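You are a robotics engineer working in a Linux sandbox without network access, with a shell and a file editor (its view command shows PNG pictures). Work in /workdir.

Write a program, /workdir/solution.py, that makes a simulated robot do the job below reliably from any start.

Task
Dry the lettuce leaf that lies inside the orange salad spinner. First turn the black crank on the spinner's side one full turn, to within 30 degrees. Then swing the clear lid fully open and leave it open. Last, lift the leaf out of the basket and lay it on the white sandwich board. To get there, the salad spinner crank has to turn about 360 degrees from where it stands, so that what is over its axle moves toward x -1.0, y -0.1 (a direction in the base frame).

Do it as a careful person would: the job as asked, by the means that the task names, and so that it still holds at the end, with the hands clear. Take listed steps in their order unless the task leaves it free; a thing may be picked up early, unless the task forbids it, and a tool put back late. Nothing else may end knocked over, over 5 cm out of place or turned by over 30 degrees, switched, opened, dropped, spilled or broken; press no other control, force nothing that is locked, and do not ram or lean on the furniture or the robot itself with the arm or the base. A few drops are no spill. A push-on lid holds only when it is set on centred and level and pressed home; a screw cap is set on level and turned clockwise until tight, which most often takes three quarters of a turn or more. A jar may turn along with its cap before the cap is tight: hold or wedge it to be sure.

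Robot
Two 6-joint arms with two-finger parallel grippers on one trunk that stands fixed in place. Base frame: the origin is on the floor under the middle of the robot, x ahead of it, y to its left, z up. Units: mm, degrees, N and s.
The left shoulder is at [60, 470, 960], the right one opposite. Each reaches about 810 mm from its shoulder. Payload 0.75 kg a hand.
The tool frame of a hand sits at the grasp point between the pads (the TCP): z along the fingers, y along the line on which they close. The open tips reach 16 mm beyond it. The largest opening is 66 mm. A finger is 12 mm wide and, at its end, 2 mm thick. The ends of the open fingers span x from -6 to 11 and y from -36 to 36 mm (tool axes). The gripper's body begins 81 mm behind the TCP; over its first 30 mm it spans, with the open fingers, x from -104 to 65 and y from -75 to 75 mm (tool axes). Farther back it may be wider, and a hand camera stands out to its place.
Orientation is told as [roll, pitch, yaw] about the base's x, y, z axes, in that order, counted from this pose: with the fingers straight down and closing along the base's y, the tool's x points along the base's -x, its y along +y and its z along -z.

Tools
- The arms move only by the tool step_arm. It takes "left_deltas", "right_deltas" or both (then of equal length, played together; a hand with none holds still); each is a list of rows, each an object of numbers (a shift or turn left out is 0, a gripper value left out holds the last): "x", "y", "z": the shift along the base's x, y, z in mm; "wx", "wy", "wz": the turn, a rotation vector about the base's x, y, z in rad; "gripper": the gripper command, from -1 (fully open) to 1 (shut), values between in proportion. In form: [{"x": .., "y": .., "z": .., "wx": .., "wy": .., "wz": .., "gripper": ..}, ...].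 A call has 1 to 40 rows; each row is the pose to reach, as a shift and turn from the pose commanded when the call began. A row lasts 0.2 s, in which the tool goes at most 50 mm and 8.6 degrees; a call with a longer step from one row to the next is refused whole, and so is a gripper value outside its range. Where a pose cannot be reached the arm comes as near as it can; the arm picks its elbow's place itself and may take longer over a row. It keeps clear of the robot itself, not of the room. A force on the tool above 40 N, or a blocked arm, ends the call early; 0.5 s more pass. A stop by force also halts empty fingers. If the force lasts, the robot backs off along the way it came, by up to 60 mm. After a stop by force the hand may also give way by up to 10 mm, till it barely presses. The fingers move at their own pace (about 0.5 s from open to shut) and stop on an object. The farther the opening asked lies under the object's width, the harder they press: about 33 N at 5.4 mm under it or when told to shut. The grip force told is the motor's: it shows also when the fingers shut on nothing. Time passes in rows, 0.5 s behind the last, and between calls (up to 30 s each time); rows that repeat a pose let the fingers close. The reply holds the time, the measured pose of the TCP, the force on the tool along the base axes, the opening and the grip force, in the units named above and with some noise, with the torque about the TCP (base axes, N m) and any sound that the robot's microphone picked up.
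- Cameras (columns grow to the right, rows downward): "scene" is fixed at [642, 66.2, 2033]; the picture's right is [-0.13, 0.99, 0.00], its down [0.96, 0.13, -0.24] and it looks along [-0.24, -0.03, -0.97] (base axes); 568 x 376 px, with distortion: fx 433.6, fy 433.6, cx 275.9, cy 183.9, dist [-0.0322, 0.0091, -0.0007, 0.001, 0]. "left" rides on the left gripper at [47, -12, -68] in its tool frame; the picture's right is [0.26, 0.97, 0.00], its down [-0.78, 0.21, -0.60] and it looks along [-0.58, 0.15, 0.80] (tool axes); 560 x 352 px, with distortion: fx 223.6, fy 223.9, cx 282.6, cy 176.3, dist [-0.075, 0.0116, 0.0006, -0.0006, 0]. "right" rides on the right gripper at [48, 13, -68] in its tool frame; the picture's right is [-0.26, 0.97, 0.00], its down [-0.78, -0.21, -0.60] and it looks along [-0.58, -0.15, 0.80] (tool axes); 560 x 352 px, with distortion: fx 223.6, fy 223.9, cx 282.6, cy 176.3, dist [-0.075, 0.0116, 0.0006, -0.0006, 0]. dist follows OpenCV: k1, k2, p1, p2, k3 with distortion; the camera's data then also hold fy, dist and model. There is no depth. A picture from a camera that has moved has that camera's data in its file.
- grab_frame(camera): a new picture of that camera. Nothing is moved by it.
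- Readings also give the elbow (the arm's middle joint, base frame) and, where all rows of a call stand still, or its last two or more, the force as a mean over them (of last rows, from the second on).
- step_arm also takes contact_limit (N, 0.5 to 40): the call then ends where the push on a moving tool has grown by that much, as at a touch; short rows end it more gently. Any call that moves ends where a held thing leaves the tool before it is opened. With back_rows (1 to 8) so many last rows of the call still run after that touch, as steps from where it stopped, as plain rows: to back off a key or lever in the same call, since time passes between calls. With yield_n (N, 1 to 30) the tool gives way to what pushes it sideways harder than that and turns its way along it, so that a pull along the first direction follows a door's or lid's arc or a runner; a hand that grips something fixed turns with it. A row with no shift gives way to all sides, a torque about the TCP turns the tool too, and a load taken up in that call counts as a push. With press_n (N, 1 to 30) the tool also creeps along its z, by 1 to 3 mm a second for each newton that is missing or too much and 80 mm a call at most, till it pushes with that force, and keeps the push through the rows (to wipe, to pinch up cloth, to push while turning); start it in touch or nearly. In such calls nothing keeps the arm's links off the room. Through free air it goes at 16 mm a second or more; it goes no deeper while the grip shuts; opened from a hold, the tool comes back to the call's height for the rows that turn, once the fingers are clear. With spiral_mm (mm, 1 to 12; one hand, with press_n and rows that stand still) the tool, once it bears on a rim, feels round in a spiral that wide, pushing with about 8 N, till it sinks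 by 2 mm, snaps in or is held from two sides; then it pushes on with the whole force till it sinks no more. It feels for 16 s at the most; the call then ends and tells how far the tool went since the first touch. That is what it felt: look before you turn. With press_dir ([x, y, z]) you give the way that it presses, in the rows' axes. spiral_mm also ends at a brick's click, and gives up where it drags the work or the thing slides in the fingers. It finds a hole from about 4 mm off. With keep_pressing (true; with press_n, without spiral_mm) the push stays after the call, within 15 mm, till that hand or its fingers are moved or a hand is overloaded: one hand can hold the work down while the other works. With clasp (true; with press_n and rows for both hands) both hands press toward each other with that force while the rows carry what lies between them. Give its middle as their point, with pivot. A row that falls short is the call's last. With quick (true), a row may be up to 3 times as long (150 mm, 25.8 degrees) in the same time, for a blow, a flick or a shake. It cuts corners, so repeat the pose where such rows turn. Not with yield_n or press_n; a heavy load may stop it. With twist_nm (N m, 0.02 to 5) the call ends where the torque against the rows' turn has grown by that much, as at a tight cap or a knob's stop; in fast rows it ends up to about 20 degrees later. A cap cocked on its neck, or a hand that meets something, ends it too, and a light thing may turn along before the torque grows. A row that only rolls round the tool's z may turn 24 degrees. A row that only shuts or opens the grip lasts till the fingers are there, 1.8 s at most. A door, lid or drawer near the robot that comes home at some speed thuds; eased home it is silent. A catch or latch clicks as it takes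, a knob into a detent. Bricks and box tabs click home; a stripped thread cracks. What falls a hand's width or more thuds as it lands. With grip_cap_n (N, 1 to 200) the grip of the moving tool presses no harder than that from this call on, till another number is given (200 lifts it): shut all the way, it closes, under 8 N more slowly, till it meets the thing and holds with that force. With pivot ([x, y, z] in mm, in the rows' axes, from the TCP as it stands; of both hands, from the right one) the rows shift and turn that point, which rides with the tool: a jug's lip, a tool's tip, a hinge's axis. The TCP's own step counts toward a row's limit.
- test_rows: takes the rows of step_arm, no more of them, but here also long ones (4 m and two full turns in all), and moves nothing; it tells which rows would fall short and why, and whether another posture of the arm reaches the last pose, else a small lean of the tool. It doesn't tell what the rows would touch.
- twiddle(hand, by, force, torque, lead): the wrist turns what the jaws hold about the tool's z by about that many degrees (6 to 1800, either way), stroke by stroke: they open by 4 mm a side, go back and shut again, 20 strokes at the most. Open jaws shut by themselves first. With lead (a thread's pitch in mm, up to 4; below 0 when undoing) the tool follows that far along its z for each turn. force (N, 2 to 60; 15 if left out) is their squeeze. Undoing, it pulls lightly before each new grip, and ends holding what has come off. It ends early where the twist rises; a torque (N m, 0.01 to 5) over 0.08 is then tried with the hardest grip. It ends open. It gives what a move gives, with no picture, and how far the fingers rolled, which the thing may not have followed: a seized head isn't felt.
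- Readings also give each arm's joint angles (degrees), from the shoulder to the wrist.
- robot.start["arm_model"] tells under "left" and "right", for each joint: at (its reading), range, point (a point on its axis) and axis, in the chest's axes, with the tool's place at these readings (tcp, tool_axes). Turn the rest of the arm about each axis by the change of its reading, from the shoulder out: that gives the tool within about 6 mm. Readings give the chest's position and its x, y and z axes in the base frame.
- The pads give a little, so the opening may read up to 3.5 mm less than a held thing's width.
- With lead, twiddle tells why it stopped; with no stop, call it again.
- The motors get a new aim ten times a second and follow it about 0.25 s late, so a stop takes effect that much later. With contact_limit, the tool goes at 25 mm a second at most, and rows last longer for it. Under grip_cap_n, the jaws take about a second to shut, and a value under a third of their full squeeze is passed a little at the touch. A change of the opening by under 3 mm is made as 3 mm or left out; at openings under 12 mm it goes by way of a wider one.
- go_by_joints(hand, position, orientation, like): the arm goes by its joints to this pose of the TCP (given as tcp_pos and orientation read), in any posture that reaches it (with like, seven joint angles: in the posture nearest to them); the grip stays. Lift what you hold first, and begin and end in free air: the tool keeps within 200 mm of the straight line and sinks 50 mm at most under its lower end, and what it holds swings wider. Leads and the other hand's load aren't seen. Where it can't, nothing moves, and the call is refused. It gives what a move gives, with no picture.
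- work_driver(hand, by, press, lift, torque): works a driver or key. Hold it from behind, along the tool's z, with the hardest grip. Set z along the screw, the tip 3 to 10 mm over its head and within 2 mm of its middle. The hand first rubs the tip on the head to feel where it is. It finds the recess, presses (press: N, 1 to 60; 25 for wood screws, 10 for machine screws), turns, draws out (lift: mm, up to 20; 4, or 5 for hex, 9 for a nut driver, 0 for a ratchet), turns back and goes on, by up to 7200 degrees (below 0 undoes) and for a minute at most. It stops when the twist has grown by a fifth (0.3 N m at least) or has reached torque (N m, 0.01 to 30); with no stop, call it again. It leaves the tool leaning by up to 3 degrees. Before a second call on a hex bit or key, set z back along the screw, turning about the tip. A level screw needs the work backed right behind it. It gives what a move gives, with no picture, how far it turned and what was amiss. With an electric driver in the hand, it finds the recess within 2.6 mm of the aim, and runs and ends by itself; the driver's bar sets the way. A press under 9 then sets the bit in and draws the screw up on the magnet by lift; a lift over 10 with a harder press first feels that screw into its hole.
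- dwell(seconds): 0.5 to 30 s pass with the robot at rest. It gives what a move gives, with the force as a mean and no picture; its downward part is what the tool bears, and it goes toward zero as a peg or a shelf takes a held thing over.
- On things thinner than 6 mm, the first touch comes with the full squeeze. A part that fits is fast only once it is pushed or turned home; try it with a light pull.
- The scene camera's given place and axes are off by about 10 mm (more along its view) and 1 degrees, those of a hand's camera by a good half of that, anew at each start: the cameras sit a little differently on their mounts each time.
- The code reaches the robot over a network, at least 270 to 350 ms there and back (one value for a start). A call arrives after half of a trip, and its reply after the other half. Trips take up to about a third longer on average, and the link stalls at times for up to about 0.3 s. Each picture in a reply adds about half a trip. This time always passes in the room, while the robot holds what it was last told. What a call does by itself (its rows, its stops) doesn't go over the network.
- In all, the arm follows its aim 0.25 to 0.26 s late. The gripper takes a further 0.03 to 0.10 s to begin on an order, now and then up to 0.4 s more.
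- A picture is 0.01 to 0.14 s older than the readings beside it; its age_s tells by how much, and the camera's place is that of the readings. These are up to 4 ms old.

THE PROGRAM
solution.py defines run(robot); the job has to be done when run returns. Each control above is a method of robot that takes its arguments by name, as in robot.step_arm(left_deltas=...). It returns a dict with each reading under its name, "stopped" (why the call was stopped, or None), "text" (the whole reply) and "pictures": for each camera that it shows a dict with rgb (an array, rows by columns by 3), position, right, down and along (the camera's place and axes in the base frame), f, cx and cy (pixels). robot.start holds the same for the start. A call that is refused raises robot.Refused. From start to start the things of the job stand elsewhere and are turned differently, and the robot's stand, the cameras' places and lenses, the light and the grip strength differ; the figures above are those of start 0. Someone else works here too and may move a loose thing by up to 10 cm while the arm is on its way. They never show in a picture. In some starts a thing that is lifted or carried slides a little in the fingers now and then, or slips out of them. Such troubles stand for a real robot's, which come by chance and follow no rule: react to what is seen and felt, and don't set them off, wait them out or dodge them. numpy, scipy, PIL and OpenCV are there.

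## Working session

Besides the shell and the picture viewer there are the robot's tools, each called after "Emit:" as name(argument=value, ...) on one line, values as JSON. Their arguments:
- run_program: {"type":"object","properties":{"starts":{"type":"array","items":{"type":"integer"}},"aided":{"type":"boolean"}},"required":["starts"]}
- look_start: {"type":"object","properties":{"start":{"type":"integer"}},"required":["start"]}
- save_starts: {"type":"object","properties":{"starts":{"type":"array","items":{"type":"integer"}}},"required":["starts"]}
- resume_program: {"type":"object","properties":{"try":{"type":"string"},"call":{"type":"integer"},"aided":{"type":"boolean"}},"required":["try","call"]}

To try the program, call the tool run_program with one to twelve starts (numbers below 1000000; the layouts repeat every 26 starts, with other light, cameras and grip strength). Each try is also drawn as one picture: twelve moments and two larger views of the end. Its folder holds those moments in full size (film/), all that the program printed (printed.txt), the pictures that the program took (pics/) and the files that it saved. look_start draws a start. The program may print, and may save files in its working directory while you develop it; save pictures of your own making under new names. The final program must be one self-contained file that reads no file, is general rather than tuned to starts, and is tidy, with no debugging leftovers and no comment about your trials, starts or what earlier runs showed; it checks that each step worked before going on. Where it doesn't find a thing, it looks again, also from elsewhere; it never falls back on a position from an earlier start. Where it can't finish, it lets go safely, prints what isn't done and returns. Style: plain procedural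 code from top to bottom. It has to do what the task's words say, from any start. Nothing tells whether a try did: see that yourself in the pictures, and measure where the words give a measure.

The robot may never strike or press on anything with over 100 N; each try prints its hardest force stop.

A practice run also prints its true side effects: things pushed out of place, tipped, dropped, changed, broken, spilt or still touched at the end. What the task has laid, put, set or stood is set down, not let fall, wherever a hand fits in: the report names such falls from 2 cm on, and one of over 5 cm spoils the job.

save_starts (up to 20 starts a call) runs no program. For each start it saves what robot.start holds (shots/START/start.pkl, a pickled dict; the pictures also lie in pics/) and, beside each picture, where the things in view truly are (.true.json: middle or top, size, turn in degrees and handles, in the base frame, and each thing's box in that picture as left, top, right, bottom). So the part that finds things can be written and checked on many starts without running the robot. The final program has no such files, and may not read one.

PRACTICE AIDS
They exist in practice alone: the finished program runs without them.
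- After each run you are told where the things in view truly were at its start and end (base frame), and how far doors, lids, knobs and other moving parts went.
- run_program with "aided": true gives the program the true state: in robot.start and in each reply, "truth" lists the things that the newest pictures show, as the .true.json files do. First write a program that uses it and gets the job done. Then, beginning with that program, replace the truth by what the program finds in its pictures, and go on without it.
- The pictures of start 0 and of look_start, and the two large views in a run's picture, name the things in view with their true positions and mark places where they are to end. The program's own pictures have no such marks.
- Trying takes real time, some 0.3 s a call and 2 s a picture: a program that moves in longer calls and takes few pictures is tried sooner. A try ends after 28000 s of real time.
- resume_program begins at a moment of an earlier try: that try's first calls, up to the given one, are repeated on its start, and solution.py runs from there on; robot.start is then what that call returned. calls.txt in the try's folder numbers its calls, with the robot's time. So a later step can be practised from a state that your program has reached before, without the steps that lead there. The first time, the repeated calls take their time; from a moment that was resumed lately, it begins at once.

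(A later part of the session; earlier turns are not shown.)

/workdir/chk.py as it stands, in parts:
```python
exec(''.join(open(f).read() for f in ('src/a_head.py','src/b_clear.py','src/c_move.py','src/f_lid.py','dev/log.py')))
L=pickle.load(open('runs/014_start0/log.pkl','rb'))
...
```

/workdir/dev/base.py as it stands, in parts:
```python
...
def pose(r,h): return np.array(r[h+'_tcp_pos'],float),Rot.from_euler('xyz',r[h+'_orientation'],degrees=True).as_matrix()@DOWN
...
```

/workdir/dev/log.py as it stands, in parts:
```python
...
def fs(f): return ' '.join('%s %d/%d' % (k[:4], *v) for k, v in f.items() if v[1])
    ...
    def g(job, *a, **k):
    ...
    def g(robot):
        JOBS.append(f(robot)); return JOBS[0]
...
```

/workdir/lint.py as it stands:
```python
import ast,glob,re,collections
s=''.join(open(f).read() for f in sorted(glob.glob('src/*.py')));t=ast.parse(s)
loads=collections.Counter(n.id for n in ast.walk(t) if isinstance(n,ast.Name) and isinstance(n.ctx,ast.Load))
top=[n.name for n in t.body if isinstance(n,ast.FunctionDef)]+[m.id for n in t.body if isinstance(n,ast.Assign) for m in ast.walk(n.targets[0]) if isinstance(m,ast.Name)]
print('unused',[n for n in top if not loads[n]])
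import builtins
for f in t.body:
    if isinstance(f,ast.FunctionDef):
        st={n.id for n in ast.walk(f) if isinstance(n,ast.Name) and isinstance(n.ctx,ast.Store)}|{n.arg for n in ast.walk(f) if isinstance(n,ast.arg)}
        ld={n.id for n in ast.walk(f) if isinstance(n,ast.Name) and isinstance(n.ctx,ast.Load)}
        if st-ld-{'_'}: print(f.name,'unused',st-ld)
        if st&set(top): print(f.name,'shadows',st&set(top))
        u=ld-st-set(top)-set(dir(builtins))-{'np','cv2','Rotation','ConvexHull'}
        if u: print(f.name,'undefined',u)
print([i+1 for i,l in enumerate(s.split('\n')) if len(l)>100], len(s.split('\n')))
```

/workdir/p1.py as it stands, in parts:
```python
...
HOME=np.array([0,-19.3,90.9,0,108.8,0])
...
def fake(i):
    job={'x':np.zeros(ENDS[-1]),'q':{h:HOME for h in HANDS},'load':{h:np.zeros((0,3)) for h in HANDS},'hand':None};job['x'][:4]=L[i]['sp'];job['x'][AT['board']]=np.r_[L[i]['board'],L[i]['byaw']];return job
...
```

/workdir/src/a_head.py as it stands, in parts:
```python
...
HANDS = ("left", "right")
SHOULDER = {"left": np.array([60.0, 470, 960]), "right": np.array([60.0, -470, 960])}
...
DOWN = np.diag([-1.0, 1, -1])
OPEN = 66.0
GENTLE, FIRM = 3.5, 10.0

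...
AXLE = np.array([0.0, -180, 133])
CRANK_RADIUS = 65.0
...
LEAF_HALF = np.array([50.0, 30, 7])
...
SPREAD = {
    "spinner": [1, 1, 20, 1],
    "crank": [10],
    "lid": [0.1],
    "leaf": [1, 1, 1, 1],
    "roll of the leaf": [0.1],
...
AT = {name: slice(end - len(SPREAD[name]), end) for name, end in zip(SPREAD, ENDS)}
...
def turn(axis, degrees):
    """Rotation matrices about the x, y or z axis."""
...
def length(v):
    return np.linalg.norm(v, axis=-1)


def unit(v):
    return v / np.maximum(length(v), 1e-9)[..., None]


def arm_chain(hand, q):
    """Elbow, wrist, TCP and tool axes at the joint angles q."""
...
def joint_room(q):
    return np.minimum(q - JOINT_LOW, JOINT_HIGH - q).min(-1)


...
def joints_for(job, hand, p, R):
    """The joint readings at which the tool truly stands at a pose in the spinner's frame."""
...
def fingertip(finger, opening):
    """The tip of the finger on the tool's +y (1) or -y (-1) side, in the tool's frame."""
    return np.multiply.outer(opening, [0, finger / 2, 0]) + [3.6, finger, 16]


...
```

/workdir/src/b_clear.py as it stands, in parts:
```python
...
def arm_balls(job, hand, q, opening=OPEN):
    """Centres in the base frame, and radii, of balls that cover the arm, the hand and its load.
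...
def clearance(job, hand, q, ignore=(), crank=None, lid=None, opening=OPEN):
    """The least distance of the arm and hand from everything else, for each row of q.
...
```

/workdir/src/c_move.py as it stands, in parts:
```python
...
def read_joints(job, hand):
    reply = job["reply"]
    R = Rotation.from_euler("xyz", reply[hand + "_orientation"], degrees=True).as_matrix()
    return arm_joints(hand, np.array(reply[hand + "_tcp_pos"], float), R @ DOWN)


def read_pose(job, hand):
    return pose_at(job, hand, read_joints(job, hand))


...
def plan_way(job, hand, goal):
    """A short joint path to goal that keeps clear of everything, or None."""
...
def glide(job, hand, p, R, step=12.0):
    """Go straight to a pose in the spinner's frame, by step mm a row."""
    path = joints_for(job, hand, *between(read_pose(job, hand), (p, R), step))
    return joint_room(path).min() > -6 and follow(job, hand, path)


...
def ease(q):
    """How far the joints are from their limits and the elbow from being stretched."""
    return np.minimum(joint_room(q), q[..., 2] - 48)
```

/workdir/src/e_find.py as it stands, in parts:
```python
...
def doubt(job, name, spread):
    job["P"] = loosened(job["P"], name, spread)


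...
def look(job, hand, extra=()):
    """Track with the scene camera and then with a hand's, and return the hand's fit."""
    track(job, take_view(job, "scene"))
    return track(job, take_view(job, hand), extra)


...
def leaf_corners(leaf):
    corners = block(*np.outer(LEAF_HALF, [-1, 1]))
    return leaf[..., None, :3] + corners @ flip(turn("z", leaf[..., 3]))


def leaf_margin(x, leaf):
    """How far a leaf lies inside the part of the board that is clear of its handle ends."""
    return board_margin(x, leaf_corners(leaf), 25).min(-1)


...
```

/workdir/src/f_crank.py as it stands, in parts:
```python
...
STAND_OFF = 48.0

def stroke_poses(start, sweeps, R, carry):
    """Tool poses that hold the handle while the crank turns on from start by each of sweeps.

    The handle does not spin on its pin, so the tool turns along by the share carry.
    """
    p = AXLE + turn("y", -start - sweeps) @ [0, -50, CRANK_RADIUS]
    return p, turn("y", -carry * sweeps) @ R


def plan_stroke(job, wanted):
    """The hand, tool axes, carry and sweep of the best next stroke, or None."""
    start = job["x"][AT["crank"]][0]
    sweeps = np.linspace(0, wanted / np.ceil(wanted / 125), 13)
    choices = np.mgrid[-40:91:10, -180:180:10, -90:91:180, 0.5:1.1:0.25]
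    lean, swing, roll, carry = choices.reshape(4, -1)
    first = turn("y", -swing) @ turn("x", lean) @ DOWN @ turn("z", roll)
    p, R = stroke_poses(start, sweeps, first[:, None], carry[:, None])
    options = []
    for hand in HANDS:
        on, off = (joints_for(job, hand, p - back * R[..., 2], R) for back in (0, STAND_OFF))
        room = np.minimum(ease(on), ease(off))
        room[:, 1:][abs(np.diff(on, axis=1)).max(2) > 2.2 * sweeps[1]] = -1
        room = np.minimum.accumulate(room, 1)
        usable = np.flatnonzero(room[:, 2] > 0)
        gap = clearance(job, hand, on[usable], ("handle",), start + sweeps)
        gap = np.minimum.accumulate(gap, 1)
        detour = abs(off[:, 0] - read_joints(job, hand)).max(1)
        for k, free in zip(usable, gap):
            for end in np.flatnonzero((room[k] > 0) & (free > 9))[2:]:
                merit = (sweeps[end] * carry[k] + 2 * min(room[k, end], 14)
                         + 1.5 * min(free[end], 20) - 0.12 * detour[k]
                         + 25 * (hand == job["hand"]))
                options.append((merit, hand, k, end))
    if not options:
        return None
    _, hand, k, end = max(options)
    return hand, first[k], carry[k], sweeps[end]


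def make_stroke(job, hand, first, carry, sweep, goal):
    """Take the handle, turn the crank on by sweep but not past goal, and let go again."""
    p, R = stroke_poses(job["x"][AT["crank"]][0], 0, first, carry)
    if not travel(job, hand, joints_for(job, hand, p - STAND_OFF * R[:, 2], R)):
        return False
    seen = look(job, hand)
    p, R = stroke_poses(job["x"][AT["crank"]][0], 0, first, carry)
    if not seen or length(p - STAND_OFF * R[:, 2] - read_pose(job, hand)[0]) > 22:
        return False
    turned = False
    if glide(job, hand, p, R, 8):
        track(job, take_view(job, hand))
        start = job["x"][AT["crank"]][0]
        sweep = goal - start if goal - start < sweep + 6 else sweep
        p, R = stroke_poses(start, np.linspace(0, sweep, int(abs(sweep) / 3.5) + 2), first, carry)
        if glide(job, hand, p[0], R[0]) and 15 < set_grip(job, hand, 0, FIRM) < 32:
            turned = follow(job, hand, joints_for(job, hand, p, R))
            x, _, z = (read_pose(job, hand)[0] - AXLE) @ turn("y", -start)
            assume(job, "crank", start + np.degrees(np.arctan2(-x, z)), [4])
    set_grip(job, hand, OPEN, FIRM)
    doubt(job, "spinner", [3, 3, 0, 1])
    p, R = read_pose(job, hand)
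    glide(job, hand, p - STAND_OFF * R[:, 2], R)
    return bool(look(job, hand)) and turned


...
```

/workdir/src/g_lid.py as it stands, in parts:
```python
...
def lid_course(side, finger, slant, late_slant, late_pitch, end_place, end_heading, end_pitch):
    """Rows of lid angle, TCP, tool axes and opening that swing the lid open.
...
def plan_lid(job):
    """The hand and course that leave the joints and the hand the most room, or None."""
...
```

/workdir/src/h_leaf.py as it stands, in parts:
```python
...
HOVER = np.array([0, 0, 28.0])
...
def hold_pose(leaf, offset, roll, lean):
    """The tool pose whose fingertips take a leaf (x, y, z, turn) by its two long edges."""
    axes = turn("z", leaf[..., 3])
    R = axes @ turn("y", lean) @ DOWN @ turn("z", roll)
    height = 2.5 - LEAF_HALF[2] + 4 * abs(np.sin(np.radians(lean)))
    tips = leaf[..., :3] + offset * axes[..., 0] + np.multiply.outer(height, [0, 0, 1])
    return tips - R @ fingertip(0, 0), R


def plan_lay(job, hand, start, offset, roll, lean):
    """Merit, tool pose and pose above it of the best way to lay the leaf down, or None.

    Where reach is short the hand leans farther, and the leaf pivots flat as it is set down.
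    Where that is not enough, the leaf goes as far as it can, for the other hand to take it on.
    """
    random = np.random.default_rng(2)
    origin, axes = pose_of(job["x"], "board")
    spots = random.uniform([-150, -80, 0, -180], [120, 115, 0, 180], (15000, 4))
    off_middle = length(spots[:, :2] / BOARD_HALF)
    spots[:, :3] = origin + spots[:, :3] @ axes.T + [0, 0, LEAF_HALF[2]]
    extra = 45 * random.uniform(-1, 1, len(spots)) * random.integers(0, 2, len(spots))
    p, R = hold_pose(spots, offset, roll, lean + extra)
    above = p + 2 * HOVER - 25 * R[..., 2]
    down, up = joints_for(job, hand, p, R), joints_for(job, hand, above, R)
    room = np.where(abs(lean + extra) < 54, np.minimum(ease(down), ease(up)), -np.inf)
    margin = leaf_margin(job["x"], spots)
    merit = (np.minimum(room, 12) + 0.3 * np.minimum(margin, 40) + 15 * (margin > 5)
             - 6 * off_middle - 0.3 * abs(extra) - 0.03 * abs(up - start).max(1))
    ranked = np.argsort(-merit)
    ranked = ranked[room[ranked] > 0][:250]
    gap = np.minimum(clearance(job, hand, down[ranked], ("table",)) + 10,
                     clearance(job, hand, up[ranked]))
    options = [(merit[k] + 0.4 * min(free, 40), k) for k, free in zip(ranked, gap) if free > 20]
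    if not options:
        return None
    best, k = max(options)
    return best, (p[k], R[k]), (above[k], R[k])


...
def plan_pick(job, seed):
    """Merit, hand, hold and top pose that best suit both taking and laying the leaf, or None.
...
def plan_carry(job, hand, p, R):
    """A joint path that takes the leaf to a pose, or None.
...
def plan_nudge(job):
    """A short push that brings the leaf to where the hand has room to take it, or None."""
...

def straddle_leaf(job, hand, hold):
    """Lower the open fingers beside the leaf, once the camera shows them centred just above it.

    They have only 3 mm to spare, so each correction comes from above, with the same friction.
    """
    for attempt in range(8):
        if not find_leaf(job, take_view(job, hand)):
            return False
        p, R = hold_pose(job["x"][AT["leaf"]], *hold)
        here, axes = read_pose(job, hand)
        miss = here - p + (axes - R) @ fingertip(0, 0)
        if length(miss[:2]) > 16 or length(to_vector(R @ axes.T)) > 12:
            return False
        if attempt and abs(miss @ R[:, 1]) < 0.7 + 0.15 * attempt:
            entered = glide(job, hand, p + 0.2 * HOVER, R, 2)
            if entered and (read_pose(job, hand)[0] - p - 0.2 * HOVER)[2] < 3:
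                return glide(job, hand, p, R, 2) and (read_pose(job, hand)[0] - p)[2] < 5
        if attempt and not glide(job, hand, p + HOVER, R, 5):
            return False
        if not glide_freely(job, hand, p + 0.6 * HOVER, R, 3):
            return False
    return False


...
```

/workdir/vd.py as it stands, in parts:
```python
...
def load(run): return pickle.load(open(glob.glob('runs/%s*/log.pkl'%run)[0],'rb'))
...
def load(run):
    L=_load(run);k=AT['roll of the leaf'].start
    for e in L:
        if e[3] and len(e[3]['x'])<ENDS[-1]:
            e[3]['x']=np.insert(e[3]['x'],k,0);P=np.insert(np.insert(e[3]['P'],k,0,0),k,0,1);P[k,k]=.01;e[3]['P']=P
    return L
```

```bash
cd /workdir && grep -l "would meet\|out of reach" runs/02[0-5]*/trace.txt; python3 - <<'EOF'
exec(open('vd.py').read())
L=load('025_start101')
job=copy.deepcopy(L[25][3]);job['reply']=L[23][1];p,R=read_pose(job,'left')
for b in (0,12,24,36,48):
    q=joints_for(job,'left',p-b*R[:,2],R);P,r=arm_balls(job,'left',q);fs=P-SHOULDER['left']
    print(b,q,ease(q),clearance(job,'left',q,('handle',)),(length(fs[:,:2])-r).min(),arm_chain('left',q)[1]-SHOULDER['left'],R[:,2],R[:,0])
job['reply']=L[24][1];q=read_joints(job,'left');print(q,arm_chain('left',q)[1]);P,r=arm_balls(job,'left',q);print(np.c_[P,r][r>0][14:])
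EOF
```

```text
runs/025_start101/trace.txt
0 [-64.7  53.1 103.3 116.9 100.4 -66.5] 13.871905041558954 11.28955338994703 238.22879952277907 [ 169.4 -357.7 -143. ] [ 0.9 -0.   0.3] [0. 1. 0.]
12 [-66.2  53.5 104.  115.4 101.4 -67.1] 13.465830662017922 0.20016688916147984 239.15398427825988 [ 158.1 -358.2 -147.2] [ 0.9 -0.   0.3] [0. 1. 0.]
24 [-67.7  54.  104.6 113.8 102.4 -67.8] 13.021515739246581 -10.8232540114513 240.15034350458683 [ 146.9 -358.8 -151.3] [ 0.9 -0.   0.3] [0. 1. 0.]
36 [-69.3  54.5 105.  112.2 103.3 -68.4] 12.541091418022184 -21.59280890434306 241.2088537113558 [ 135.6 -359.4 -155.4] [ 0.9 -0.   0.3] [0. 1. 0.]
48 [-70.9  55.  105.4 110.5 104.1 -69.1] 12.026703766951194 -32.248360504613686 242.3204315874288 [ 124.3 -360.  -159.5] [ 0.9 -0.   0.3] [0. 1. 0.]
[-68.2  54.5 104.4 113.1 102.9 -67.9] [203.9 110.5 805.5]
[[ 319.   168.4  834.    15. ]
 [ 310.1  167.8  858.4   15. ]
 [ 310.3  145.8  844.    13. ]
 [ 301.1   15.1  826.4   16. ]
 [ 294.3   14.6  845.2   16. ]
 [ 290.4   36.5  823.1   16. ]
 [ 283.6   35.9  841.9   16. ]
 [ 279.5   65.8  830.6   20. ]
 [ 285.7  102.3  833.9   32. ]
 [ 252.   114.2  821.9   30. ]
 [ 228.6  112.8  813.3   32. ]
 [ 205.   111.5  804.7   38. ]
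 [ 199.3  125.7  844.8   38. ]
 [ 193.5  140.   884.8   38. ]
 [ 187.8  154.2  924.8   38. ]
 [ 182.   168.4  964.8   38. ]
 [ 176.3  182.6 1004.8   38. ]
 [ 170.5  196.9 1044.8   38. ]
 [ 164.8  211.1 1084.8   38. ]]
```

```bash
cd /workdir && cat p1.py | cut -c1-260 && python3 - <<'EOF'
def rep(p,a,b):
    s=open(p).read();assert a in s,a;open(p,'w').write(s.replace(a,b))
rep('src/f_crank.py','''        gap = clearance(job, hand, on[usable], ("handle",), start + sweeps)
        gap = np.minimum.accumulate(gap, 1)
''','''        gap, back = (clearance(job, hand, q[usable], ("handle",), start + sweeps) for q in (on, off))
        gap = np.minimum(np.minimum.accumulate(gap, 1), np.minimum(back, back[:, :1]))
''')
rep('src/f_crank.py','''    seen = look(job, hand)
''','''    doubt(job, "crank", [2])
    seen = look(job, hand)
''')
rep('src/a_head.py','GENTLE, FIRM = 3.5, 10.0','GENTLE, FIRM = 6.5, 10.0')
rep('src/h_leaf.py','height = 2.5 - LEAF_HALF[2]','height = 1.5 - LEAF_HALF[2]')
rep('src/h_leaf.py','above = p + 2 * HOVER - 25 * R[..., 2]','above = p + HOVER - 15 * R[..., 2]')
rep('src/h_leaf.py','''            entered = glide(job, hand, p + 0.2 * HOVER, R, 2)
            if entered and (read_pose(job, hand)[0] - p - 0.2 * HOVER)[2] < 3:
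                return glide(job, hand, p, R, 2) and (read_pose(job, hand)[0] - p)[2] < 5
''','''            if sink(job, hand, p + 0.2 * HOVER, R, 3):
                return sink(job, hand, p, R, 1.2) or sink(job, hand, p - [0, 0, 1.5], R, 6)
''')
rep('src/h_leaf.py','''def straddle_leaf(''','''def sink(job, hand, p, R, slack):
    """Go down slowly. True if the hand ends less than slack above the pose."""
    return glide(job, hand, p, R, 2) and read_pose(job, hand)[0][2] - p[2] < slack


def straddle_leaf(''')
EOF
python3 lint.py
```

```text
exec(open('vd.py').read())
L=pickle.load(open('stands.pkl','rb'))
HOME=np.array([0,-19.3,90.9,0,108.8,0])
def read_joints(job,h): return job['q'][h]
def fake(i):
    job={'x':np.zeros(ENDS[-1]),'q':{h:HOME for h in HANDS},'load':{h:np.zeros((0,3)) for h in HANDS},'hand':None};job['x'][:4]=L[i]['sp'];job['x'][AT['board']]=np.r_[L[i]['board'],L[i]['byaw']];return job
IDS=[0,1,2,4,5,6,9,10,13,16,19,25,26,31,34,66,69,86]
if __name__=='__main__':
  for i in IDS:
    job=fake(i);a=0;out=[];t=time.time()
    while a<354:
        s=plan_stroke(job,360-a)
        if not s: out.append('STUCK at %d'%a);break
        h,R,c,sw=s;job['hand']=h;p,RR=stroke_poses(a,np.linspace(0,sw,9),R,c);q=joints_for(job,h,p-STAND_OFF*RR[...,2],RR);w=plan_way(job,h,q[0])
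        out.append('%s %.0f c%.2f lean%.0f x%+.0f e%.0f w%s'%(h[0],sw,c,np.degrees(np.arcsin(R[1,2])),np.sign(R[1,0]),ease(joints_for(job,h,p,RR)).min(),None if w is None else len(w)))
        a+=sw;job['x'][4]=a;job['q'][h]=q[-1]
    print(i,L[i]['sp'][:2].round(),' | '.join(out),'%.1fs'%(time.time()-t))
unused ['run']
[1066] 1630
```

```bash
cd /workdir && python3 - <<'EOF'
def rep(p,a,b):
    s=open(p).read();assert a in s,a;open(p,'w').write(s.replace(a,b))
rep('src/f_crank.py','''start + sweeps) for q in (on, off))''','''start + sweeps)
                     for q in (on, off))''')
EOF
cat > p4.py <<'EOF'
exec(open('p1.py').read().split("if __name__")[0])
from multiprocessing import Pool
def go(i):
    job=fake(i);a=0;out=[]
    while a<352:
        s=plan_stroke(job,360-a)
        if not s: out.append('STUCK at %d'%a);break
        h,R,c,sw=s;job['hand']=h;p,RR=stroke_poses(a,np.linspace(0,sw,9),R,c);q=joints_for(job,h,p-STAND_OFF*RR[...,2],RR);w=plan_way(job,h,q[0])
        out.append('%s%.0f/%.2f%s'%(h[0],sw,c,' NOWAY' if w is None else ''))
        a+=sw;job['x'][4]=a;job['q'][h]=q[-1]
    return i,out
R=Pool(2).map(go,range(99),1)
print(np.bincount([len(o) for i,o in R]),'carry .5:',sum('/0.50' in e for i,o in R for e in o))
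for i,o in R:
    if len(o)>5 or 'STUCK' in str(o) or 'NOWAY' in str(o): print(i,*o)
EOF
export OMP_NUM_THREADS=1 OPENBLAS_NUM_THREADS=1; time python3 p4.py; python3 p3.py | cut -c1-190
```

```text
[ 0  0  0 22 75  2] carry .5: 0
75 r90/1.00 r52/1.00 l45/1.00 l43/1.00 STUCK at 230
0 leaf [ 0 -55 30 90] pick l[ 12 180 30.] x-131 z245 t13 | pick r[ 0 180  0.] x-97 z82 t3 | OK 2.0s
1 leaf [ 0 -55 30 90] pick l[ 12 180 30.] x-86 z251 t19 | OK 0.9s
2 leaf [ 0 -55 30 90] pick l[ 12 180 30.] x-110 z278 t19 | OK 1.1s
4 leaf [ 0 -55 30 90] pick l[ 12 180 30.] x-75 z272 t19 | OK 0.8s
5 leaf [ 0 -55 30 90] pick r[-12 180 38.] x2 z272 t10 | OK 0.9s
6 leaf [ 0 -55 30 90] pick r[24 0 0.] x-81 z252 t22 | OK 1.2s
9 leaf [ 0 -55 30 90] pick l[ 12 180 30.] x-107 z261 t19 | OK 1.0s
10 leaf [ 0 -55 30 90] pick r[12 0 8.] x-60 z277 t18 | OK 1.2s
13 leaf [ 0 -55 30 90] pick r[24 0 0.] x-69 z277 t18 | OK 1.1s
16 leaf [ 0 -55 30 90] pick l[ 12 180 30.] x-95 z253 t19 | OK 0.9s
19 leaf [ 0 -55 30 90] pick l[ 12 180 30.] x-121 z256 t19 | OK 0.9s
25 leaf [ 0 -55 30 90] pick r[-12 180 38.] x-114 z241 t12 | OK 1.0s
26 leaf [ 0 -55 30 90] pick l[ 12 180 30.] x-80 z252 t19 | OK 0.8s
31 leaf [ 0 -55 30 90] pick r[24 0 0.] x-17 z247 t18 | OK 1.0s
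34 leaf [ 0 -55 30 90] pick l[24 0 0.] x-25 z268 t18 | OK 1.2s
66 leaf [ 0 -55 30 90] pick l[ 12 180 30.] x-107 z261 t19 | OK 1.1s
69 leaf [ 0 -55 30 90] pick r[24 0 0.] x-64 z265 t20 | OK 1.0s
86 leaf [ 0 -55 30 90] pick l[ 12 180 30.] x-128 z238 t13 | pick r[ 0 180  0.] x-99 z84 t6 | OK 2.2s
real	2m21.169s
user	4m2.381s
sys	0m30.948s
```

```bash
cd /workdir && python3 - <<'EOF'
exec(open('p1.py').read().split("if __name__")[0])
U={}
for i in range(99): U.setdefault(tuple((np.array(L[i]['sp'])[[0,1,3]]/[3,3,1]).round().tolist()),[]).append(i)
for k,v in sorted(U.items(),key=lambda kv:kv[0][1]): print(np.array(k)*[3,3,1],v)
EOF
cat > p5.py <<'EOF'
exec(open('p1.py').read().split("if __name__")[0])
from multiprocessing import Pool
def go(i):
    job=fake(i);out=[]
    for a in range(0,360,10):
        job['x'][4]=a;s=plan_stroke(job,360-a);out.append('%s%.0f'%(s[0][0],s[3]) if s else '-')
    return i,out
for i,o in Pool(2).map(go,map(int,sys.argv[1:]),1): print(i,*o)
EOF
export OMP_NUM_THREADS=1 OPENBLAS_NUM_THREADS=1; python3 p5.py 75 23
```

```text
[ 426. -612.   -5.] [5]
[ 453. -606.   -4.] [27]
[ 453. -582.   -2.] [24]
[ 438. -576.   -3.] [6]
[ 498. -312.   -1.] [25, 51]
[ 507. -267.   -5.] [31]
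[ 507. -261.   -5.] [91]
[ 498. -213.   -1.] [77]
[ 477. -147.   -1.] [10, 62, 88]
[ 471. -108.   -5.] [13, 65]
[ 462. -105.   -7.] [69, 95]
[471. 102.   6.] [0, 52, 78]
[438. 105.   6.] [86]
[477. 114.   7.] [14, 40]
[477. 147.   1.] [12, 38, 64, 90]
[483. 150.  -3.] [2, 54, 80]
[486. 156.   1.] [21, 47, 73]
[474. 171.   2.] [81]
[468. 180.   6.] [19, 45, 71, 97]
[465. 180.   6.] [20, 46, 72, 98]
[480. 180.  -7.] [87]
[501. 183.  -6.] [57, 83]
[498. 192.  -7.] [17, 43]
[507. 192.  -4.] [53]
[450. 204.   5.] [22, 48, 74]
[525. 207.   3.] [23]
[477. 210.   6.] [8, 60]
[477. 213.  -3.] [59]
[465. 213.   6.] [92]
[483. 219.  -0.] [11, 37, 63, 89]
[486. 219.  -4.] [30, 56, 82]
[525. 222.   2.] [3, 29, 55]
[489. 231.  -0.] [15, 41, 67, 93]
[525. 246.   4.] [18, 44, 70, 96]
[483. 255.  -1.] [36]
[528. 261.  -3.] [7, 33, 85]
[528. 267.  -2.] [50, 76]
[528. 270.  -3.] [32, 58, 84]
[513. 291.  -4.] [1, 79]
[504. 291.  -5.] [39]
[450. 300.   6.] [26]
[489. 300.  -3.] [28]
[519. 309.   3.] [75]
[492. 318.  -4.] [4]
[549. 321.  -7.] [9, 35, 61]
[468. 354.   3.] [49]
[456. 360.   4.] [16, 42, 68, 94]
[435. 723.  51.] [66]
[255. 882.  51.] [34]
75 r90 r97 l94 l82 l80 l78 l83 l81 l78 l52 l51 l62 l50 l48 l46 l52 l33 l48 l30 l35 l27 l19 l12 - - - - l90 l80 l64 l60 l50 l40 l30 l20 l10
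23 r120 r117 r113 r110 r98 r86 r100 r97 r93 r90 r87 r125 r120 r115 r110 r105 r100 r95 r90 r85 r80 r75 r70 r65 r120 r110 r100 r90 r80 r70 r60 r50 r40 r30 r20 r10
```

```bash
cd /workdir && export OMP_NUM_THREADS=1 OPENBLAS_NUM_THREADS=1; python3 p5.py 9 4 49 16 1 39 28 26 7 32 34 66; cat > p6.py <<'EOF'
exec(open('p1.py').read().split("if __name__")[0])
job=fake(75)
lean, swing, roll = np.mgrid[-40:91:5, -180:180:5, -90:91:180].reshape(3,-1)
R = turn("y", -swing) @ turn("x", lean) @ DOWN @ turn("z", roll)
for a in (200,220,240,260):
  for hand in HANDS:
    p=stroke_poses(a,0,R,0)[0];on,off,o2=(joints_for(job,hand,p-b*R[...,2],R) for b in (0,48,34))
    e=np.c_[ease(on),ease(off),ease(o2)];g=np.c_[tuple(clearance(job,hand,q,('handle',),a) for q in (on,off,o2))]
    for nm,m in (('on',np.minimum(e[:,0],g[:,0]-9)),('all',np.minimum(e.min(1),g.min(1)-9))):
        k=m.argmax();print(a,hand,nm,m[k].round(1),lean[k],swing[k],roll[k],e[k],g[k],on[k])
EOF
python3 p6.py
```

```text
9 r120 r117 r113 r110 r98 r86 l58 l81 l78 l75 l72 l83 l80 l96 l73 l52 l58 l48 l90 l64 l80 l75 l64 l65 l90 l101 l83 l90 l80 l64 l60 l50 l40 l30 l20 l10
4 r110 r117 r113 r110 r98 r103 r100 r97 r93 r90 r87 r115 r100 r115 r82 l70 l100 l95 l75 l85 l73 l75 l70 l65 r120 r110 r100 l90 l80 l70 l60 l50 l40 l30 l20 l10
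49 r110 r97 l104 l101 l98 l78 l75 l72 l70 l68 l79 l83 l70 l96 l110 l70 l100 l95 l75 l85 l80 l75 l70 l65 l100 l110 l100 l90 l80 l70 l60 l50 l40 l30 l20 l10
16 r100 l97 l94 l110 l107 l95 l92 l81 l78 l75 l79 l83 l110 l67 l110 l105 l75 l87 l90 l85 l80 l75 l70 l65 l120 l110 l100 l90 l80 l70 l60 l50 l40 l30 l20 l10
1 r110 r107 r113 r110 r98 r103 r100 r97 r93 r90 r87 r115 r100 r96 r82 r105 r92 r79 r68 r85 r80 r75 r70 r65 r120 r110 r100 r90 r80 l70 l60 l50 l40 l30 l20 l10
39 r120 r117 r113 r110 r107 r103 r100 r97 r93 r90 r87 r125 r100 r96 r101 r105 r92 r95 r90 r85 r80 r75 r70 r65 r120 r110 r100 r90 r80 l70 l60 l50 l40 l30 l20 l10
28 r110 r117 r113 r110 r98 r103 r100 r97 r93 r90 r87 r104 r100 r115 r82 r105 r92 r79 l82 l85 r80 r75 r70 r65 r120 r110 r100 r90 l80 l70 l60 l50 l40 l30 l20 l10
26 r120 r117 r113 r110 r98 r86 r100 r97 r93 r90 r87 r104 r90 r86 r73 l44 r92 r79 r90 r85 r80 r75 r70 r65 r120 r110 r100 l90 l80 l70 l60 l50 l40 l30 l20 l10
7 r120 r117 r113 r110 r98 r103 r100 r97 r93 r90 r87 r115 r100 r96 r82 r105 r100 r79 r90 r85 r80 r75 r70 r65 r120 r110 r100 r90 r80 r70 r60 r50 l40 l30 l20 l10
32 r120 r117 r113 r110 r89 r103 r100 r97 r93 r90 r87 r115 r100 r96 r82 r79 r67 r79 r75 r85 r80 r75 r70 r65 r120 r110 r100 r90 r80 r70 r60 l50 l40 l30 l20 l10
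34 l90 l88 l85 l92 l89 l86 l83 l81 l86 l82 l79 l125 l120 l115 l110 l105 l100 l95 l90 l85 l80 l75 l70 l65 l120 l110 l100 l90 l80 l70 l60 l50 l40 l30 l20 l10
66 l100 l78 l76 l73 l71 l69 l67 l64 l70 l68 l65 l62 l70 l96 l64 l70 l58 l48 l90 l85 l73 l75 l70 l65 l110 l92 l100 l90 l80 l70 l60 l50 l40 l30 l20 l10
200 left on 8.1 10 65 90 [ 8.1 13.4 11.9] [20.  38.3 35. ] [-53.7  58.9  63.8  78.9  59.2 -20.2]
200 left all 8.1 10 65 90 [ 8.1 13.4 11.9] [20.  38.3 35. ] [-53.7  58.9  63.8  78.9  59.2 -20.2]
200 right on 2.5 50 60 -90 [2.5 9.7 7.8] [13.9 29.3 24.8] [ 44.8  64.4  56.4 133.8  16.5 154.8]
200 right all 2.5 50 60 -90 [2.5 9.7 7.8] [13.9 29.3 24.8] [ 44.8  64.4  56.4 133.8  16.5 154.8]
220 left on 2.5 10 75 90 [4.4 9.3 8. ] [11.5 31.6 28. ] [-53.   62.6  60.8  89.8  62.6 -27.6]
220 left all 2.5 10 75 90 [4.4 9.3 8. ] [11.5 31.6 28. ] [-53.   62.6  60.8  89.8  62.6 -27.6]
220 right on 0.5 45 70 -90 [ 0.5 -3.5 -2.7] [17.7 29.4 26. ] [ 45.8  66.5  52.8 164.6  15.8 118.2]
220 right all 0.5 50 60 90 [0.5 7.3 5.4] [26.4 41.8 37.3] [ 43.5  66.5  49.4 116.4  14.6  -7.8]
240 left on -1.1 15 80 90 [-0.7  3.6  2.5] [ 7.9 35.8 33.5] [-52.8  67.7  49.7  89.8  69.  -23.2]
240 left all -1.1 15 80 90 [-0.7  3.6  2.5] [ 7.9 35.8 33.5] [-52.8  67.7  49.7  89.8  69.  -23.2]
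240 right on -0.8 35 75 -90 [-0.8  9.3  7.8] [31.7 41.9 38.9] [  48.5   67.8   47.7 -144.8   15.9   66.6]
240 right all -0.8 35 75 -90 [-0.8  9.3  7.8] [31.7 41.9 38.9] [  48.5   67.8   47.7 -144.8   15.9   66.6]
260 left on -2.4 15 70 90 [-0.9  6.8  4.9] [ 6.6 43.5 32.1] [-51.4  63.6  47.1  77.4  65.8  -9.3]
260 left all -2.4 15 70 90 [-0.9  6.8  4.9] [ 6.6 43.5 32.1] [-51.4  63.6  47.1  77.4  65.8  -9.3]
260 right on -1.2 45 75 -90 [-1.2 -1.6 -0.5] [38.4 58.8 56.2] [ 44.6  66.7  46.8 159.9  13.7 119.4]
260 right all -1.6 45 75 -90 [-1.2 -1.6 -0.5] [38.4 58.8 56.2] [ 44.6  66.7  46.8 159.9  13.7 119.4]
```

```bash
cd /workdir && python3 - <<'EOF'
import pickle,glob,numpy as np
st=pickle.load(open('shots/0/start.pkl','rb'));m=st['arm_model']['left']
print([ (j['range']) for j in (m['joints'] if 'joints' in m else m) if isinstance(j,dict)] or m)
Q=[]
for d in sorted(glob.glob('runs/00[1-9]*/log.pkl')+glob.glob('runs/01*/log.pkl')+glob.glob('runs/025*/log.pkl')):
    try: L=pickle.load(open(d,'rb'))
    except Exception: continue
    for e in L:
        for h in('left','right'):
            if h+'_joint angles' in e[1]: Q.append(e[1][h+'_joint angles'])
        if 'out of reach' in e[1].get('text','') and e[0]=='step_arm': print(d[5:16],[l for l in e[1]['text'].split('\n') if 'out of reach' in l][0][55:230],e[1]['left_joint angles'] if 'left hand out' in e[1]['text'] else e[1]['right_joint angles'])
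Q=np.array(Q);print(Q.min(0),Q.max(0))
EOF
```

```text
{'at': [-0.12, -19.25, 0.0, 90.89, 0.02, 108.82, -0.2], 'range': [[-175.0, 175.0], [-104.0, 70.0], [0.0, 0.0], [2.0, 178.0], [-175.0, 175.0], [-105.0, 126.0], [-175.0, 175.0]], 'point': [[60.0, 470.0, -48.1], [60.0, 470.0, 0.0], [60.0, 470.0, 0.0], [17.3, 469.9, 302.9], [207.1, 470.3, 365.9], [302.0, 470.5, 397.4], [301.2, 470.5, 292.6]], 'axis': [[0.0, 0.0, -1.0], [-0.0022, 1.0, 0.0], [0.0, 0.0, 0.0], [-0.0022, 1.0, 0.0], [-0.9491, -0.0021, -0.315], [-0.002, 1.0, -0.0004], [0.008, 0.0004, 1.0]], 'slides': [False, False, False, False, False, False, False], 'tcp': [300.5, 470.4, 197.6], 'tool_axes': [[-1.0, 0.0006, 0.0072], [0.0006, 1.0, -0.0004], [-0.0072, -0.0004, -1.0]]}
025_start10 n: row 4 (row 4: the arm would meet the robot's body; short by 11.0 mm and 0.0 degrees) [68.2, 54.5, 0.0, 104.3, -113.1, 102.8, 67.9]
[ -90.1  -52.4    0.    13.7 -141.5    2.4 -174.1] [ 95.6  65.8   0.  176.4 172.5 125.9 168.3]
```

```bash
cd /workdir && python3 - <<'EOF'
def rep(p,a,b):
    s=open(p).read();assert a in s,a;open(p,'w').write(s.replace(a,b))
f='src/f_crank.py'
rep(f,'''def stroke_poses(start, sweeps, R, carry):
    """Tool poses that hold the handle while the crank turns on from start by each of sweeps.

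    The handle does not spin on its pin, so the tool turns along by the share carry.
    """
    p = AXLE + turn("y", -start - sweeps) @ [0, -50, CRANK_RADIUS]
    return p, turn("y", -carry * sweeps) @ R
''','''def stroke_poses(start, sweeps, first, carry, short):
    """Tool poses that hold the handle while the crank turns on from start by each of sweeps.

    The handle does not spin on its pin, so from its first axes the tool turns along by the
    share carry. Where reach is scarce it stays short of the handle, and holds it nearer the tips.
    """
    R = turn("y", -carry * sweeps) @ first
    return AXLE + turn("y", -start - sweeps) @ [0, -50, CRANK_RADIUS] - short * R[..., 2], R
''')
old=open(f).read();old=old[old.index('def plan_stroke'):old.index('def make_stroke')]
rep(f,old,'''def plan_stroke(job, wanted):
    """The hand, grip (first axes, carry, short) and sweep of the best next stroke, or None."""
    start = job["x"][AT["crank"]][0]
    sweeps = np.linspace(0, wanted / np.ceil(wanted / 125), 13)
    choices = np.mgrid[-40:91:10, -180:180:10, -90:91:180, 0.5:1.1:0.25]
    lean, swing, roll, carry = choices.reshape(4, -1)
    first = turn("y", -swing) @ turn("x", lean) @ DOWN @ turn("z", roll)
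    options = []
    for hand, short in [(hand, short) for hand in HANDS for short in (0, 8)]:
        p, R = stroke_poses(start, sweeps, first[:, None], carry[:, None], short)
        on, off = (joints_for(job, hand, p - back * R[..., 2], R) for back in (0, STAND_OFF))
        room = np.minimum(ease(on), ease(off)) + 0.25 * short
        room[:, 1:][abs(np.diff(on, axis=1)).max(2) > 2.2 * sweeps[1]] = -1
        room = np.minimum.accumulate(room, 1)
        usable = np.flatnonzero(room[:, 2] > 0)
        gap, gap_off = (clearance(job, hand, q[usable], ("handle",), start + sweeps)
                        for q in (on, off))
        gap = np.minimum(np.minimum.accumulate(gap, 1), np.minimum(gap_off, gap_off[:, :1]))
        detour = abs(off[:, 0] - read_joints(job, hand)).max(1)
        for k, free in zip(usable, gap):
            for end in np.flatnonzero((room[k] > 0) & (free > 9))[2:]:
                merit = (sweeps[end] * carry[k] + 2 * min(room[k, end], 14)
                         + 1.5 * min(free[end], 20) - 0.12 * detour[k] - 6 * short
                         + 25 * (hand == job["hand"]))
                options.append((merit, hand, short, k, end))
    if not options:
        return None
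    _, hand, short, k, end = max(options)
    return hand, (first[k], carry[k], short), sweeps[end]


''')
s=open(f).read()
s=s.replace('def make_stroke(job, hand, first, carry, sweep, goal)','def make_stroke(job, hand, grip, sweep, goal)').replace('0, first, carry)','0, *grip)').replace('+ 2), first, carry)','+ 2), *grip)')
open(f,'w').write(s)
EOF
python3 lint.py; cat stands.py | cut -c1-250
```

```text
unused ['run']
[] 1632
import tab,pickle,numpy as np
L={}
for i in tab.ids():
    T=tab.truth(i);O,yaw,R=tab.frame(T);b=T['board']
    L[i]=dict(sp=np.r_[O,np.degrees(yaw)],board=R.T@(np.array(b['top'])-O),byaw=(b['yaw']-np.degrees(yaw)+90)%180-90)
pickle.dump(L,open('stands.pkl','wb'))
np.set_printoptions(precision=0,suppress=True)
for i in L: print(i,L[i]['sp'],L[i]['board'][:2],round(L[i]['byaw']),end='\n' if i%2 else '   |   ')
```

Emit:
save_starts(starts=[111,112,113,114,115,116,117,118,119,120,121,122,123,124,125,126,127,128,129,130])

```text
shots/111: start.pkl, pics/000_scene.true.json, pics/000_right.true.json, pics/000_left.true.json
shots/112: start.pkl, pics/000_scene.true.json, pics/000_right.true.json, pics/000_left.true.json
shots/113: start.pkl, pics/000_scene.true.json, pics/000_right.true.json, pics/000_left.true.json
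shots/114: start.pkl, pics/000_scene.true.json, pics/000_right.true.json, pics/000_left.true.json
shots/115: start.pkl, pics/000_scene.true.json, pics/000_right.true.json, pics/000_left.true.json
shots/116: start.pkl, pics/000_scene.true.json, pics/000_right.true.json, pics/000_left.true.json
shots/117: start.pkl, pics/000_scene.true.json, pics/000_right.true.json, pics/000_left.true.json
shots/118: start.pkl, pics/000_scene.true.json, pics/000_right.true.json, pics/000_left.true.json
shots/119: start.pkl, pics/000_scene.true.json, pics/000_right.true.json, pics/000_left.true.json
shots/120: start.pkl, pics/000_scene.true.json, pics/000_right.true.json, pics/000_left.true.json
shots/121: start.pkl, pics/000_scene.true.json, pics/000_right.true.json, pics/000_left.true.json
shots/122: start.pkl, pics/000_scene.true.json, pics/000_right.true.json, pics/000_left.true.json
shots/123: start.pkl, pics/000_scene.true.json, pics/000_right.true.json, pics/000_left.true.json
shots/124: start.pkl, pics/000_scene.true.json, pics/000_right.true.json, pics/000_left.true.json
shots/125: start.pkl, pics/000_scene.true.json, pics/000_right.true.json, pics/000_left.true.json
shots/126: start.pkl, pics/000_scene.true.json, pics/000_right.true.json, pics/000_left.true.json
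shots/127: start.pkl, pics/000_scene.true.json, pics/000_right.true.json, pics/000_left.true.json
shots/128: start.pkl, pics/000_scene.true.json, pics/000_right.true.json, pics/000_left.true.json
shots/129: start.pkl, pics/000_scene.true.json, pics/000_right.true.json, pics/000_left.true.json
shots/130: start.pkl, pics/000_scene.true.json, pics/000_right.true.json, pics/000_left.true.json
```

Emit:
save_starts(starts=[131,132,133,134,135,136,137,138,139,140,141,142,143,144,145,146,147,148,149,150])

```text
shots/131: start.pkl, pics/000_scene.true.json, pics/000_right.true.json, pics/000_left.true.json
shots/132: start.pkl, pics/000_scene.true.json, pics/000_right.true.json, pics/000_left.true.json
shots/133: start.pkl, pics/000_scene.true.json, pics/000_right.true.json, pics/000_left.true.json
shots/134: start.pkl, pics/000_scene.true.json, pics/000_right.true.json, pics/000_left.true.json
shots/135: start.pkl, pics/000_scene.true.json, pics/000_right.true.json, pics/000_left.true.json
shots/136: start.pkl, pics/000_scene.true.json, pics/000_right.true.json, pics/000_left.true.json
shots/137: start.pkl, pics/000_scene.true.json, pics/000_right.true.json, pics/000_left.true.json
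shots/138: start.pkl, pics/000_scene.true.json, pics/000_right.true.json, pics/000_left.true.json
shots/139: start.pkl, pics/000_scene.true.json, pics/000_right.true.json, pics/000_left.true.json
shots/140: start.pkl, pics/000_scene.true.json, pics/000_right.true.json, pics/000_left.true.json
shots/141: start.pkl, pics/000_scene.true.json, pics/000_right.true.json, pics/000_left.true.json
shots/142: start.pkl, pics/000_scene.true.json, pics/000_right.true.json, pics/000_left.true.json
shots/143: start.pkl, pics/000_scene.true.json, pics/000_right.true.json, pics/000_left.true.json
shots/144: start.pkl, pics/000_scene.true.json, pics/000_right.true.json, pics/000_left.true.json
shots/145: start.pkl, pics/000_scene.true.json, pics/000_right.true.json, pics/000_left.true.json
shots/146: start.pkl, pics/000_scene.true.json, pics/000_right.true.json, pics/000_left.true.json
shots/147: start.pkl, pics/000_scene.true.json, pics/000_right.true.json, pics/000_left.true.json
shots/148: start.pkl, pics/000_scene.true.json, pics/000_right.true.json, pics/000_left.true.json
shots/149: start.pkl, pics/000_scene.true.json, pics/000_right.true.json, pics/000_left.true.json
shots/150: start.pkl, pics/000_scene.true.json, pics/000_right.true.json, pics/000_left.true.json
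```

Emit:
save_starts(starts=[151,152,153,154,155,156,157,158,159,160,161,162,163,164,165,166,167,168,169,170])

```text
shots/151: start.pkl, pics/000_scene.true.json, pics/000_right.true.json, pics/000_left.true.json
shots/152: start.pkl, pics/000_scene.true.json, pics/000_right.true.json, pics/000_left.true.json
shots/153: start.pkl, pics/000_scene.true.json, pics/000_right.true.json, pics/000_left.true.json
shots/154: start.pkl, pics/000_scene.true.json, pics/000_right.true.json, pics/000_left.true.json
shots/155: start.pkl, pics/000_scene.true.json, pics/000_right.true.json, pics/000_left.true.json
shots/156: start.pkl, pics/000_scene.true.json, pics/000_right.true.json, pics/000_left.true.json
shots/157: start.pkl, pics/000_scene.true.json, pics/000_right.true.json, pics/000_left.true.json
shots/158: start.pkl, pics/000_scene.true.json, pics/000_right.true.json, pics/000_left.true.json
shots/159: start.pkl, pics/000_scene.true.json, pics/000_right.true.json, pics/000_left.true.json
shots/160: start.pkl, pics/000_scene.true.json, pics/000_right.true.json, pics/000_left.true.json
shots/161: start.pkl, pics/000_scene.true.json, pics/000_right.true.json, pics/000_left.true.json
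shots/162: start.pkl, pics/000_scene.true.json, pics/000_right.true.json, pics/000_left.true.json
shots/163: start.pkl, pics/000_scene.true.json, pics/000_right.true.json, pics/000_left.true.json
shots/164: start.pkl, pics/000_scene.true.json, pics/000_right.true.json, pics/000_left.true.json
shots/165: start.pkl, pics/000_scene.true.json, pics/000_right.true.json, pics/000_left.true.json
shots/166: start.pkl, pics/000_scene.true.json, pics/000_right.true.json, pics/000_left.true.json
shots/167: start.pkl, pics/000_scene.true.json, pics/000_right.true.json, pics/000_left.true.json
shots/168: start.pkl, pics/000_scene.true.json, pics/000_right.true.json, pics/000_left.true.json
shots/169: start.pkl, pics/000_scene.true.json, pics/000_right.true.json, pics/000_left.true.json
shots/170: start.pkl, pics/000_scene.true.json, pics/000_right.true.json, pics/000_left.true.json
```

Emit:
save_starts(starts=[171,172,173,174,175,176,177,178,179,180,181,182,183,184,185,186,187,188,189,190])

```text
shots/171: start.pkl, pics/000_scene.true.json, pics/000_right.true.json, pics/000_left.true.json
shots/172: start.pkl, pics/000_scene.true.json, pics/000_right.true.json, pics/000_left.true.json
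shots/173: start.pkl, pics/000_scene.true.json, pics/000_right.true.json, pics/000_left.true.json
shots/174: start.pkl, pics/000_scene.true.json, pics/000_right.true.json, pics/000_left.true.json
shots/175: start.pkl, pics/000_scene.true.json, pics/000_right.true.json, pics/000_left.true.json
shots/176: start.pkl, pics/000_scene.true.json, pics/000_right.true.json, pics/000_left.true.json
start 177: the simulator could not run this start; take another
shots/178: start.pkl, pics/000_scene.true.json, pics/000_right.true.json, pics/000_left.true.json
shots/179: start.pkl, pics/000_scene.true.json, pics/000_right.true.json, pics/000_left.true.json
shots/180: start.pkl, pics/000_scene.true.json, pics/000_right.true.json, pics/000_left.true.json
shots/181: start.pkl, pics/000_scene.true.json, pics/000_right.true.json, pics/000_left.true.json
shots/182: start.pkl, pics/000_scene.true.json, pics/000_right.true.json, pics/000_left.true.json
shots/183: start.pkl, pics/000_scene.true.json, pics/000_right.true.json, pics/000_left.true.json
shots/184: start.pkl, pics/000_scene.true.json, pics/000_right.true.json, pics/000_left.true.json
shots/185: start.pkl, pics/000_scene.true.json, pics/000_right.true.json, pics/000_left.true.json
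shots/186: start.pkl, pics/000_scene.true.json, pics/000_right.true.json, pics/000_left.true.json
shots/187: start.pkl, pics/000_scene.true.json, pics/000_right.true.json, pics/000_left.true.json
shots/188: start.pkl, pics/000_scene.true.json, pics/000_right.true.json, pics/000_left.true.json
start 189: the simulator could not run this start; take another
shots/190: start.pkl, pics/000_scene.true.json, pics/000_right.true.json, pics/000_left.true.json
```

```bash
cd /workdir && python3 stands.py >/dev/null; python3 - <<'EOF'
exec(open('p1.py').read().split("if __name__")[0])
old=np.array([L[i]['sp'] for i in range(99)])[:,[0,1,3]]
for i in L:
    s=L[i]['sp'][[0,1,3]]
    if length((old-s)*[1,1,3]).min()>15: print(i,s.round(),L[i]['board'][:2].round(),round(L[i]['byaw']))
print(len(L))
EOF
```

```text
112 [ 486. -190.  -39.] [  20. -337.] 0
122 [479. 193.   4.] [ -20. -325.] 0
123 [383. 762.  51.] [ -20. -325.] 0
138 [ 486. -190.  -39.] [  20. -337.] 0
160 [ 483. -533.   -4.] [  70. -322.] 0
164 [ 486. -190.  -39.] [  20. -337.] 0
167 [ 480. -582.   -0.] [ -20. -325.] 0
174 [479. 193.   4.] [ -20. -325.] 0
185 [ 499. -629.    2.] [  -6. -339.] -2
177
```

```bash
cd /workdir && cat > p4.py <<'EOF'
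exec(open('p1.py').read().split("if __name__")[0])
from multiprocessing import Pool
np.set_printoptions(precision=0)
def crank(job):
    a=0;out=[]
    while a<352 and len(out)<12:
        s=plan_stroke(job,360-a)
        if not s: out.append('STUCK at %d'%a);break
        h,g,sw=s;job['hand']=h;p,RR=stroke_poses(a,np.linspace(0,sw,9),*g);q=joints_for(job,h,p-STAND_OFF*RR[...,2],RR);w=plan_way(job,h,q[0])
        out.append('%s%.0f%s%s'%(h[0],sw,'s'*(g[2]>0),' NOWAY' if w is None else ''))
        a+=sw;job['x'][4]=a;job['q']={k:HOME for k in HANDS};job['q'][h]=q[-1]
    job['x'][4]=360;return out
def lid(job):
    pl=plan_lid(job)
    if not pl: return ['NOLID']
    h=job['hand']=pl[0];_,p,R,_=lid_course(*pl[1]);job['q']={k:HOME for k in HANDS};back=-unit(R[0][:,2]*[1,1,0]);q=joints_for(job,h,p[0]+35*back+[0,0,40],R[0])
    return ['lid '+h[0]+(' NOWAY' if plan_way(job,h,q) is None else '')+(' NOROOM%.0f'%joint_room(q) if joint_room(q)<-3 else '')]
def leaf(job):
    job['x'][AT['lid']]=100;out=[];n_l=0
    for n in range(6):
        l=job['x'][AT['leaf']].copy();done=leaf_margin(job['x'],l)>0
        if done and (n_l>1 or length(l[:2]-job['x'][AT['board']][:2])<95): return out
        pk=plan_pick(job,n)
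        if pk:
            m,h,hold,top=pk;job['hand']=h;n_l+=1
            job['q'][h]=HOME;w0=plan_way(job,h,joints_for(job,h,*top));job['q'][h]=joints_for(job,h,*top);P,RR=hold_pose(l,*hold);job['load'][h]=(leaf_corners(l)-P)@RR
            lay=plan_lay(job,h,job['q'][h],*hold)
            if not lay: return out+['NOLAY']
            _,(p,R),ab=lay;ax=np.cross(R[:,1],[0,0,1])*(1 if hold[1]==0 else -1)
            w=plan_carry(job,h,*ab);c='' if w is not None else ' nocarry' if plan_way(job,h,joints_for(job,h,*ab)) is not None else ' NOCARRY'
            job['load'][h]=np.zeros((0,3))
            job['x'][AT['leaf']]=np.r_[(p+R@fingertip(0,0)-hold[0]*ax)[:2],18,np.degrees(np.arctan2(ax[1],ax[0]))]
            out.append('pick %s%s%s m%.0f'%(h[0],c,' NOWAY' if w0 is None else '',leaf_margin(job['x'],job['x'][AT['leaf']])))
        elif done: return out
        else:
            nd=plan_nudge(job)
            if not nd: return out+['STUCK leaf']
            d=nd[1][1]-nd[1][0];d=d-6*unit(d);job['hand']=nd[0];job['x'][AT['leaf']]+=np.r_[d,0];out.append('nudge %s'%nd[0][0])
    return out+['STUCK loop']
def go(a):
    i,j=a;job=fake(i);g=np.random.default_rng([i,j]);x=job['x'];x[:4]+=g.normal(size=4)*[JIT,JIT,3,JIT/5]
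    for h in HANDS:
        for n in (' joints',' base'): x[AT[h+n]]=g.normal(size=len(SPREAD[h+n]))*SPREAD[h+n]
    t=g.normal()*8;x[AT['leaf']]=np.r_[turn('z',t)@[0,-55,30],90+t]
    return i,j,x[:4].copy(),crank(job)+lid(job)+leaf(job)
JIT=float(sys.argv[1]);ids=[int(a) for a in sys.argv[3:]]
if not ids:
    for i in L:
        if all(length((L[i]['sp']-L[k]['sp'])*[1,1,0,3])>6 for k in ids): ids.append(i)
if __name__=='__main__':
  R=Pool(2).map(go,[(i,j) for i in ids for j in range(int(sys.argv[2]))],1);print(len(R),'runs')
  for i,j,sp,o in R:
    if any(w in str(o) for w in ('STUCK','NO','nudge',"s'",'nocarry')) or sys.argv[3:]: print(i,j,sp,*o)
EOF
export OMP_NUM_THREADS=1 OPENBLAS_NUM_THREADS=1; time python3 p4.py 3 2
```

```text
114 runs
5 0 [ 422. -616.  757.   -5.] r90 r82 r86 r102 lid r pick r NOCARRY m49
25 1 [ 497. -314.  760.   -0.] r100 r79 r90 r90 lid r pick r nocarry m68
57 0 [501. 186. 747.  -5.] r120 r100 r70 r70 lid l pick l nocarry m-26 pick r m87
57 1 [497. 185. 742.  -6.] r120 r100 r70 r70 lid l pick l nocarry m-26 pick r m87
75 0 [517. 309. 747.   4.] r100 r51 l52 l13 l12 l22s r110s lid l pick l m68
91 0 [ 508. -259.  747.   -5.] r120 r120 r120 lid r pick r nocarry m52
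160 0 [ 479. -532.  756.   -4.] r90 r75 r98 r98 lid r pick r nocarry m49
160 1 [ 480. -534.  759.   -5.] r90 r75 r98 r98 lid r pick r nocarry m97
real	7m21.663s
user	13m1.147s
sys	1m19.785s
```

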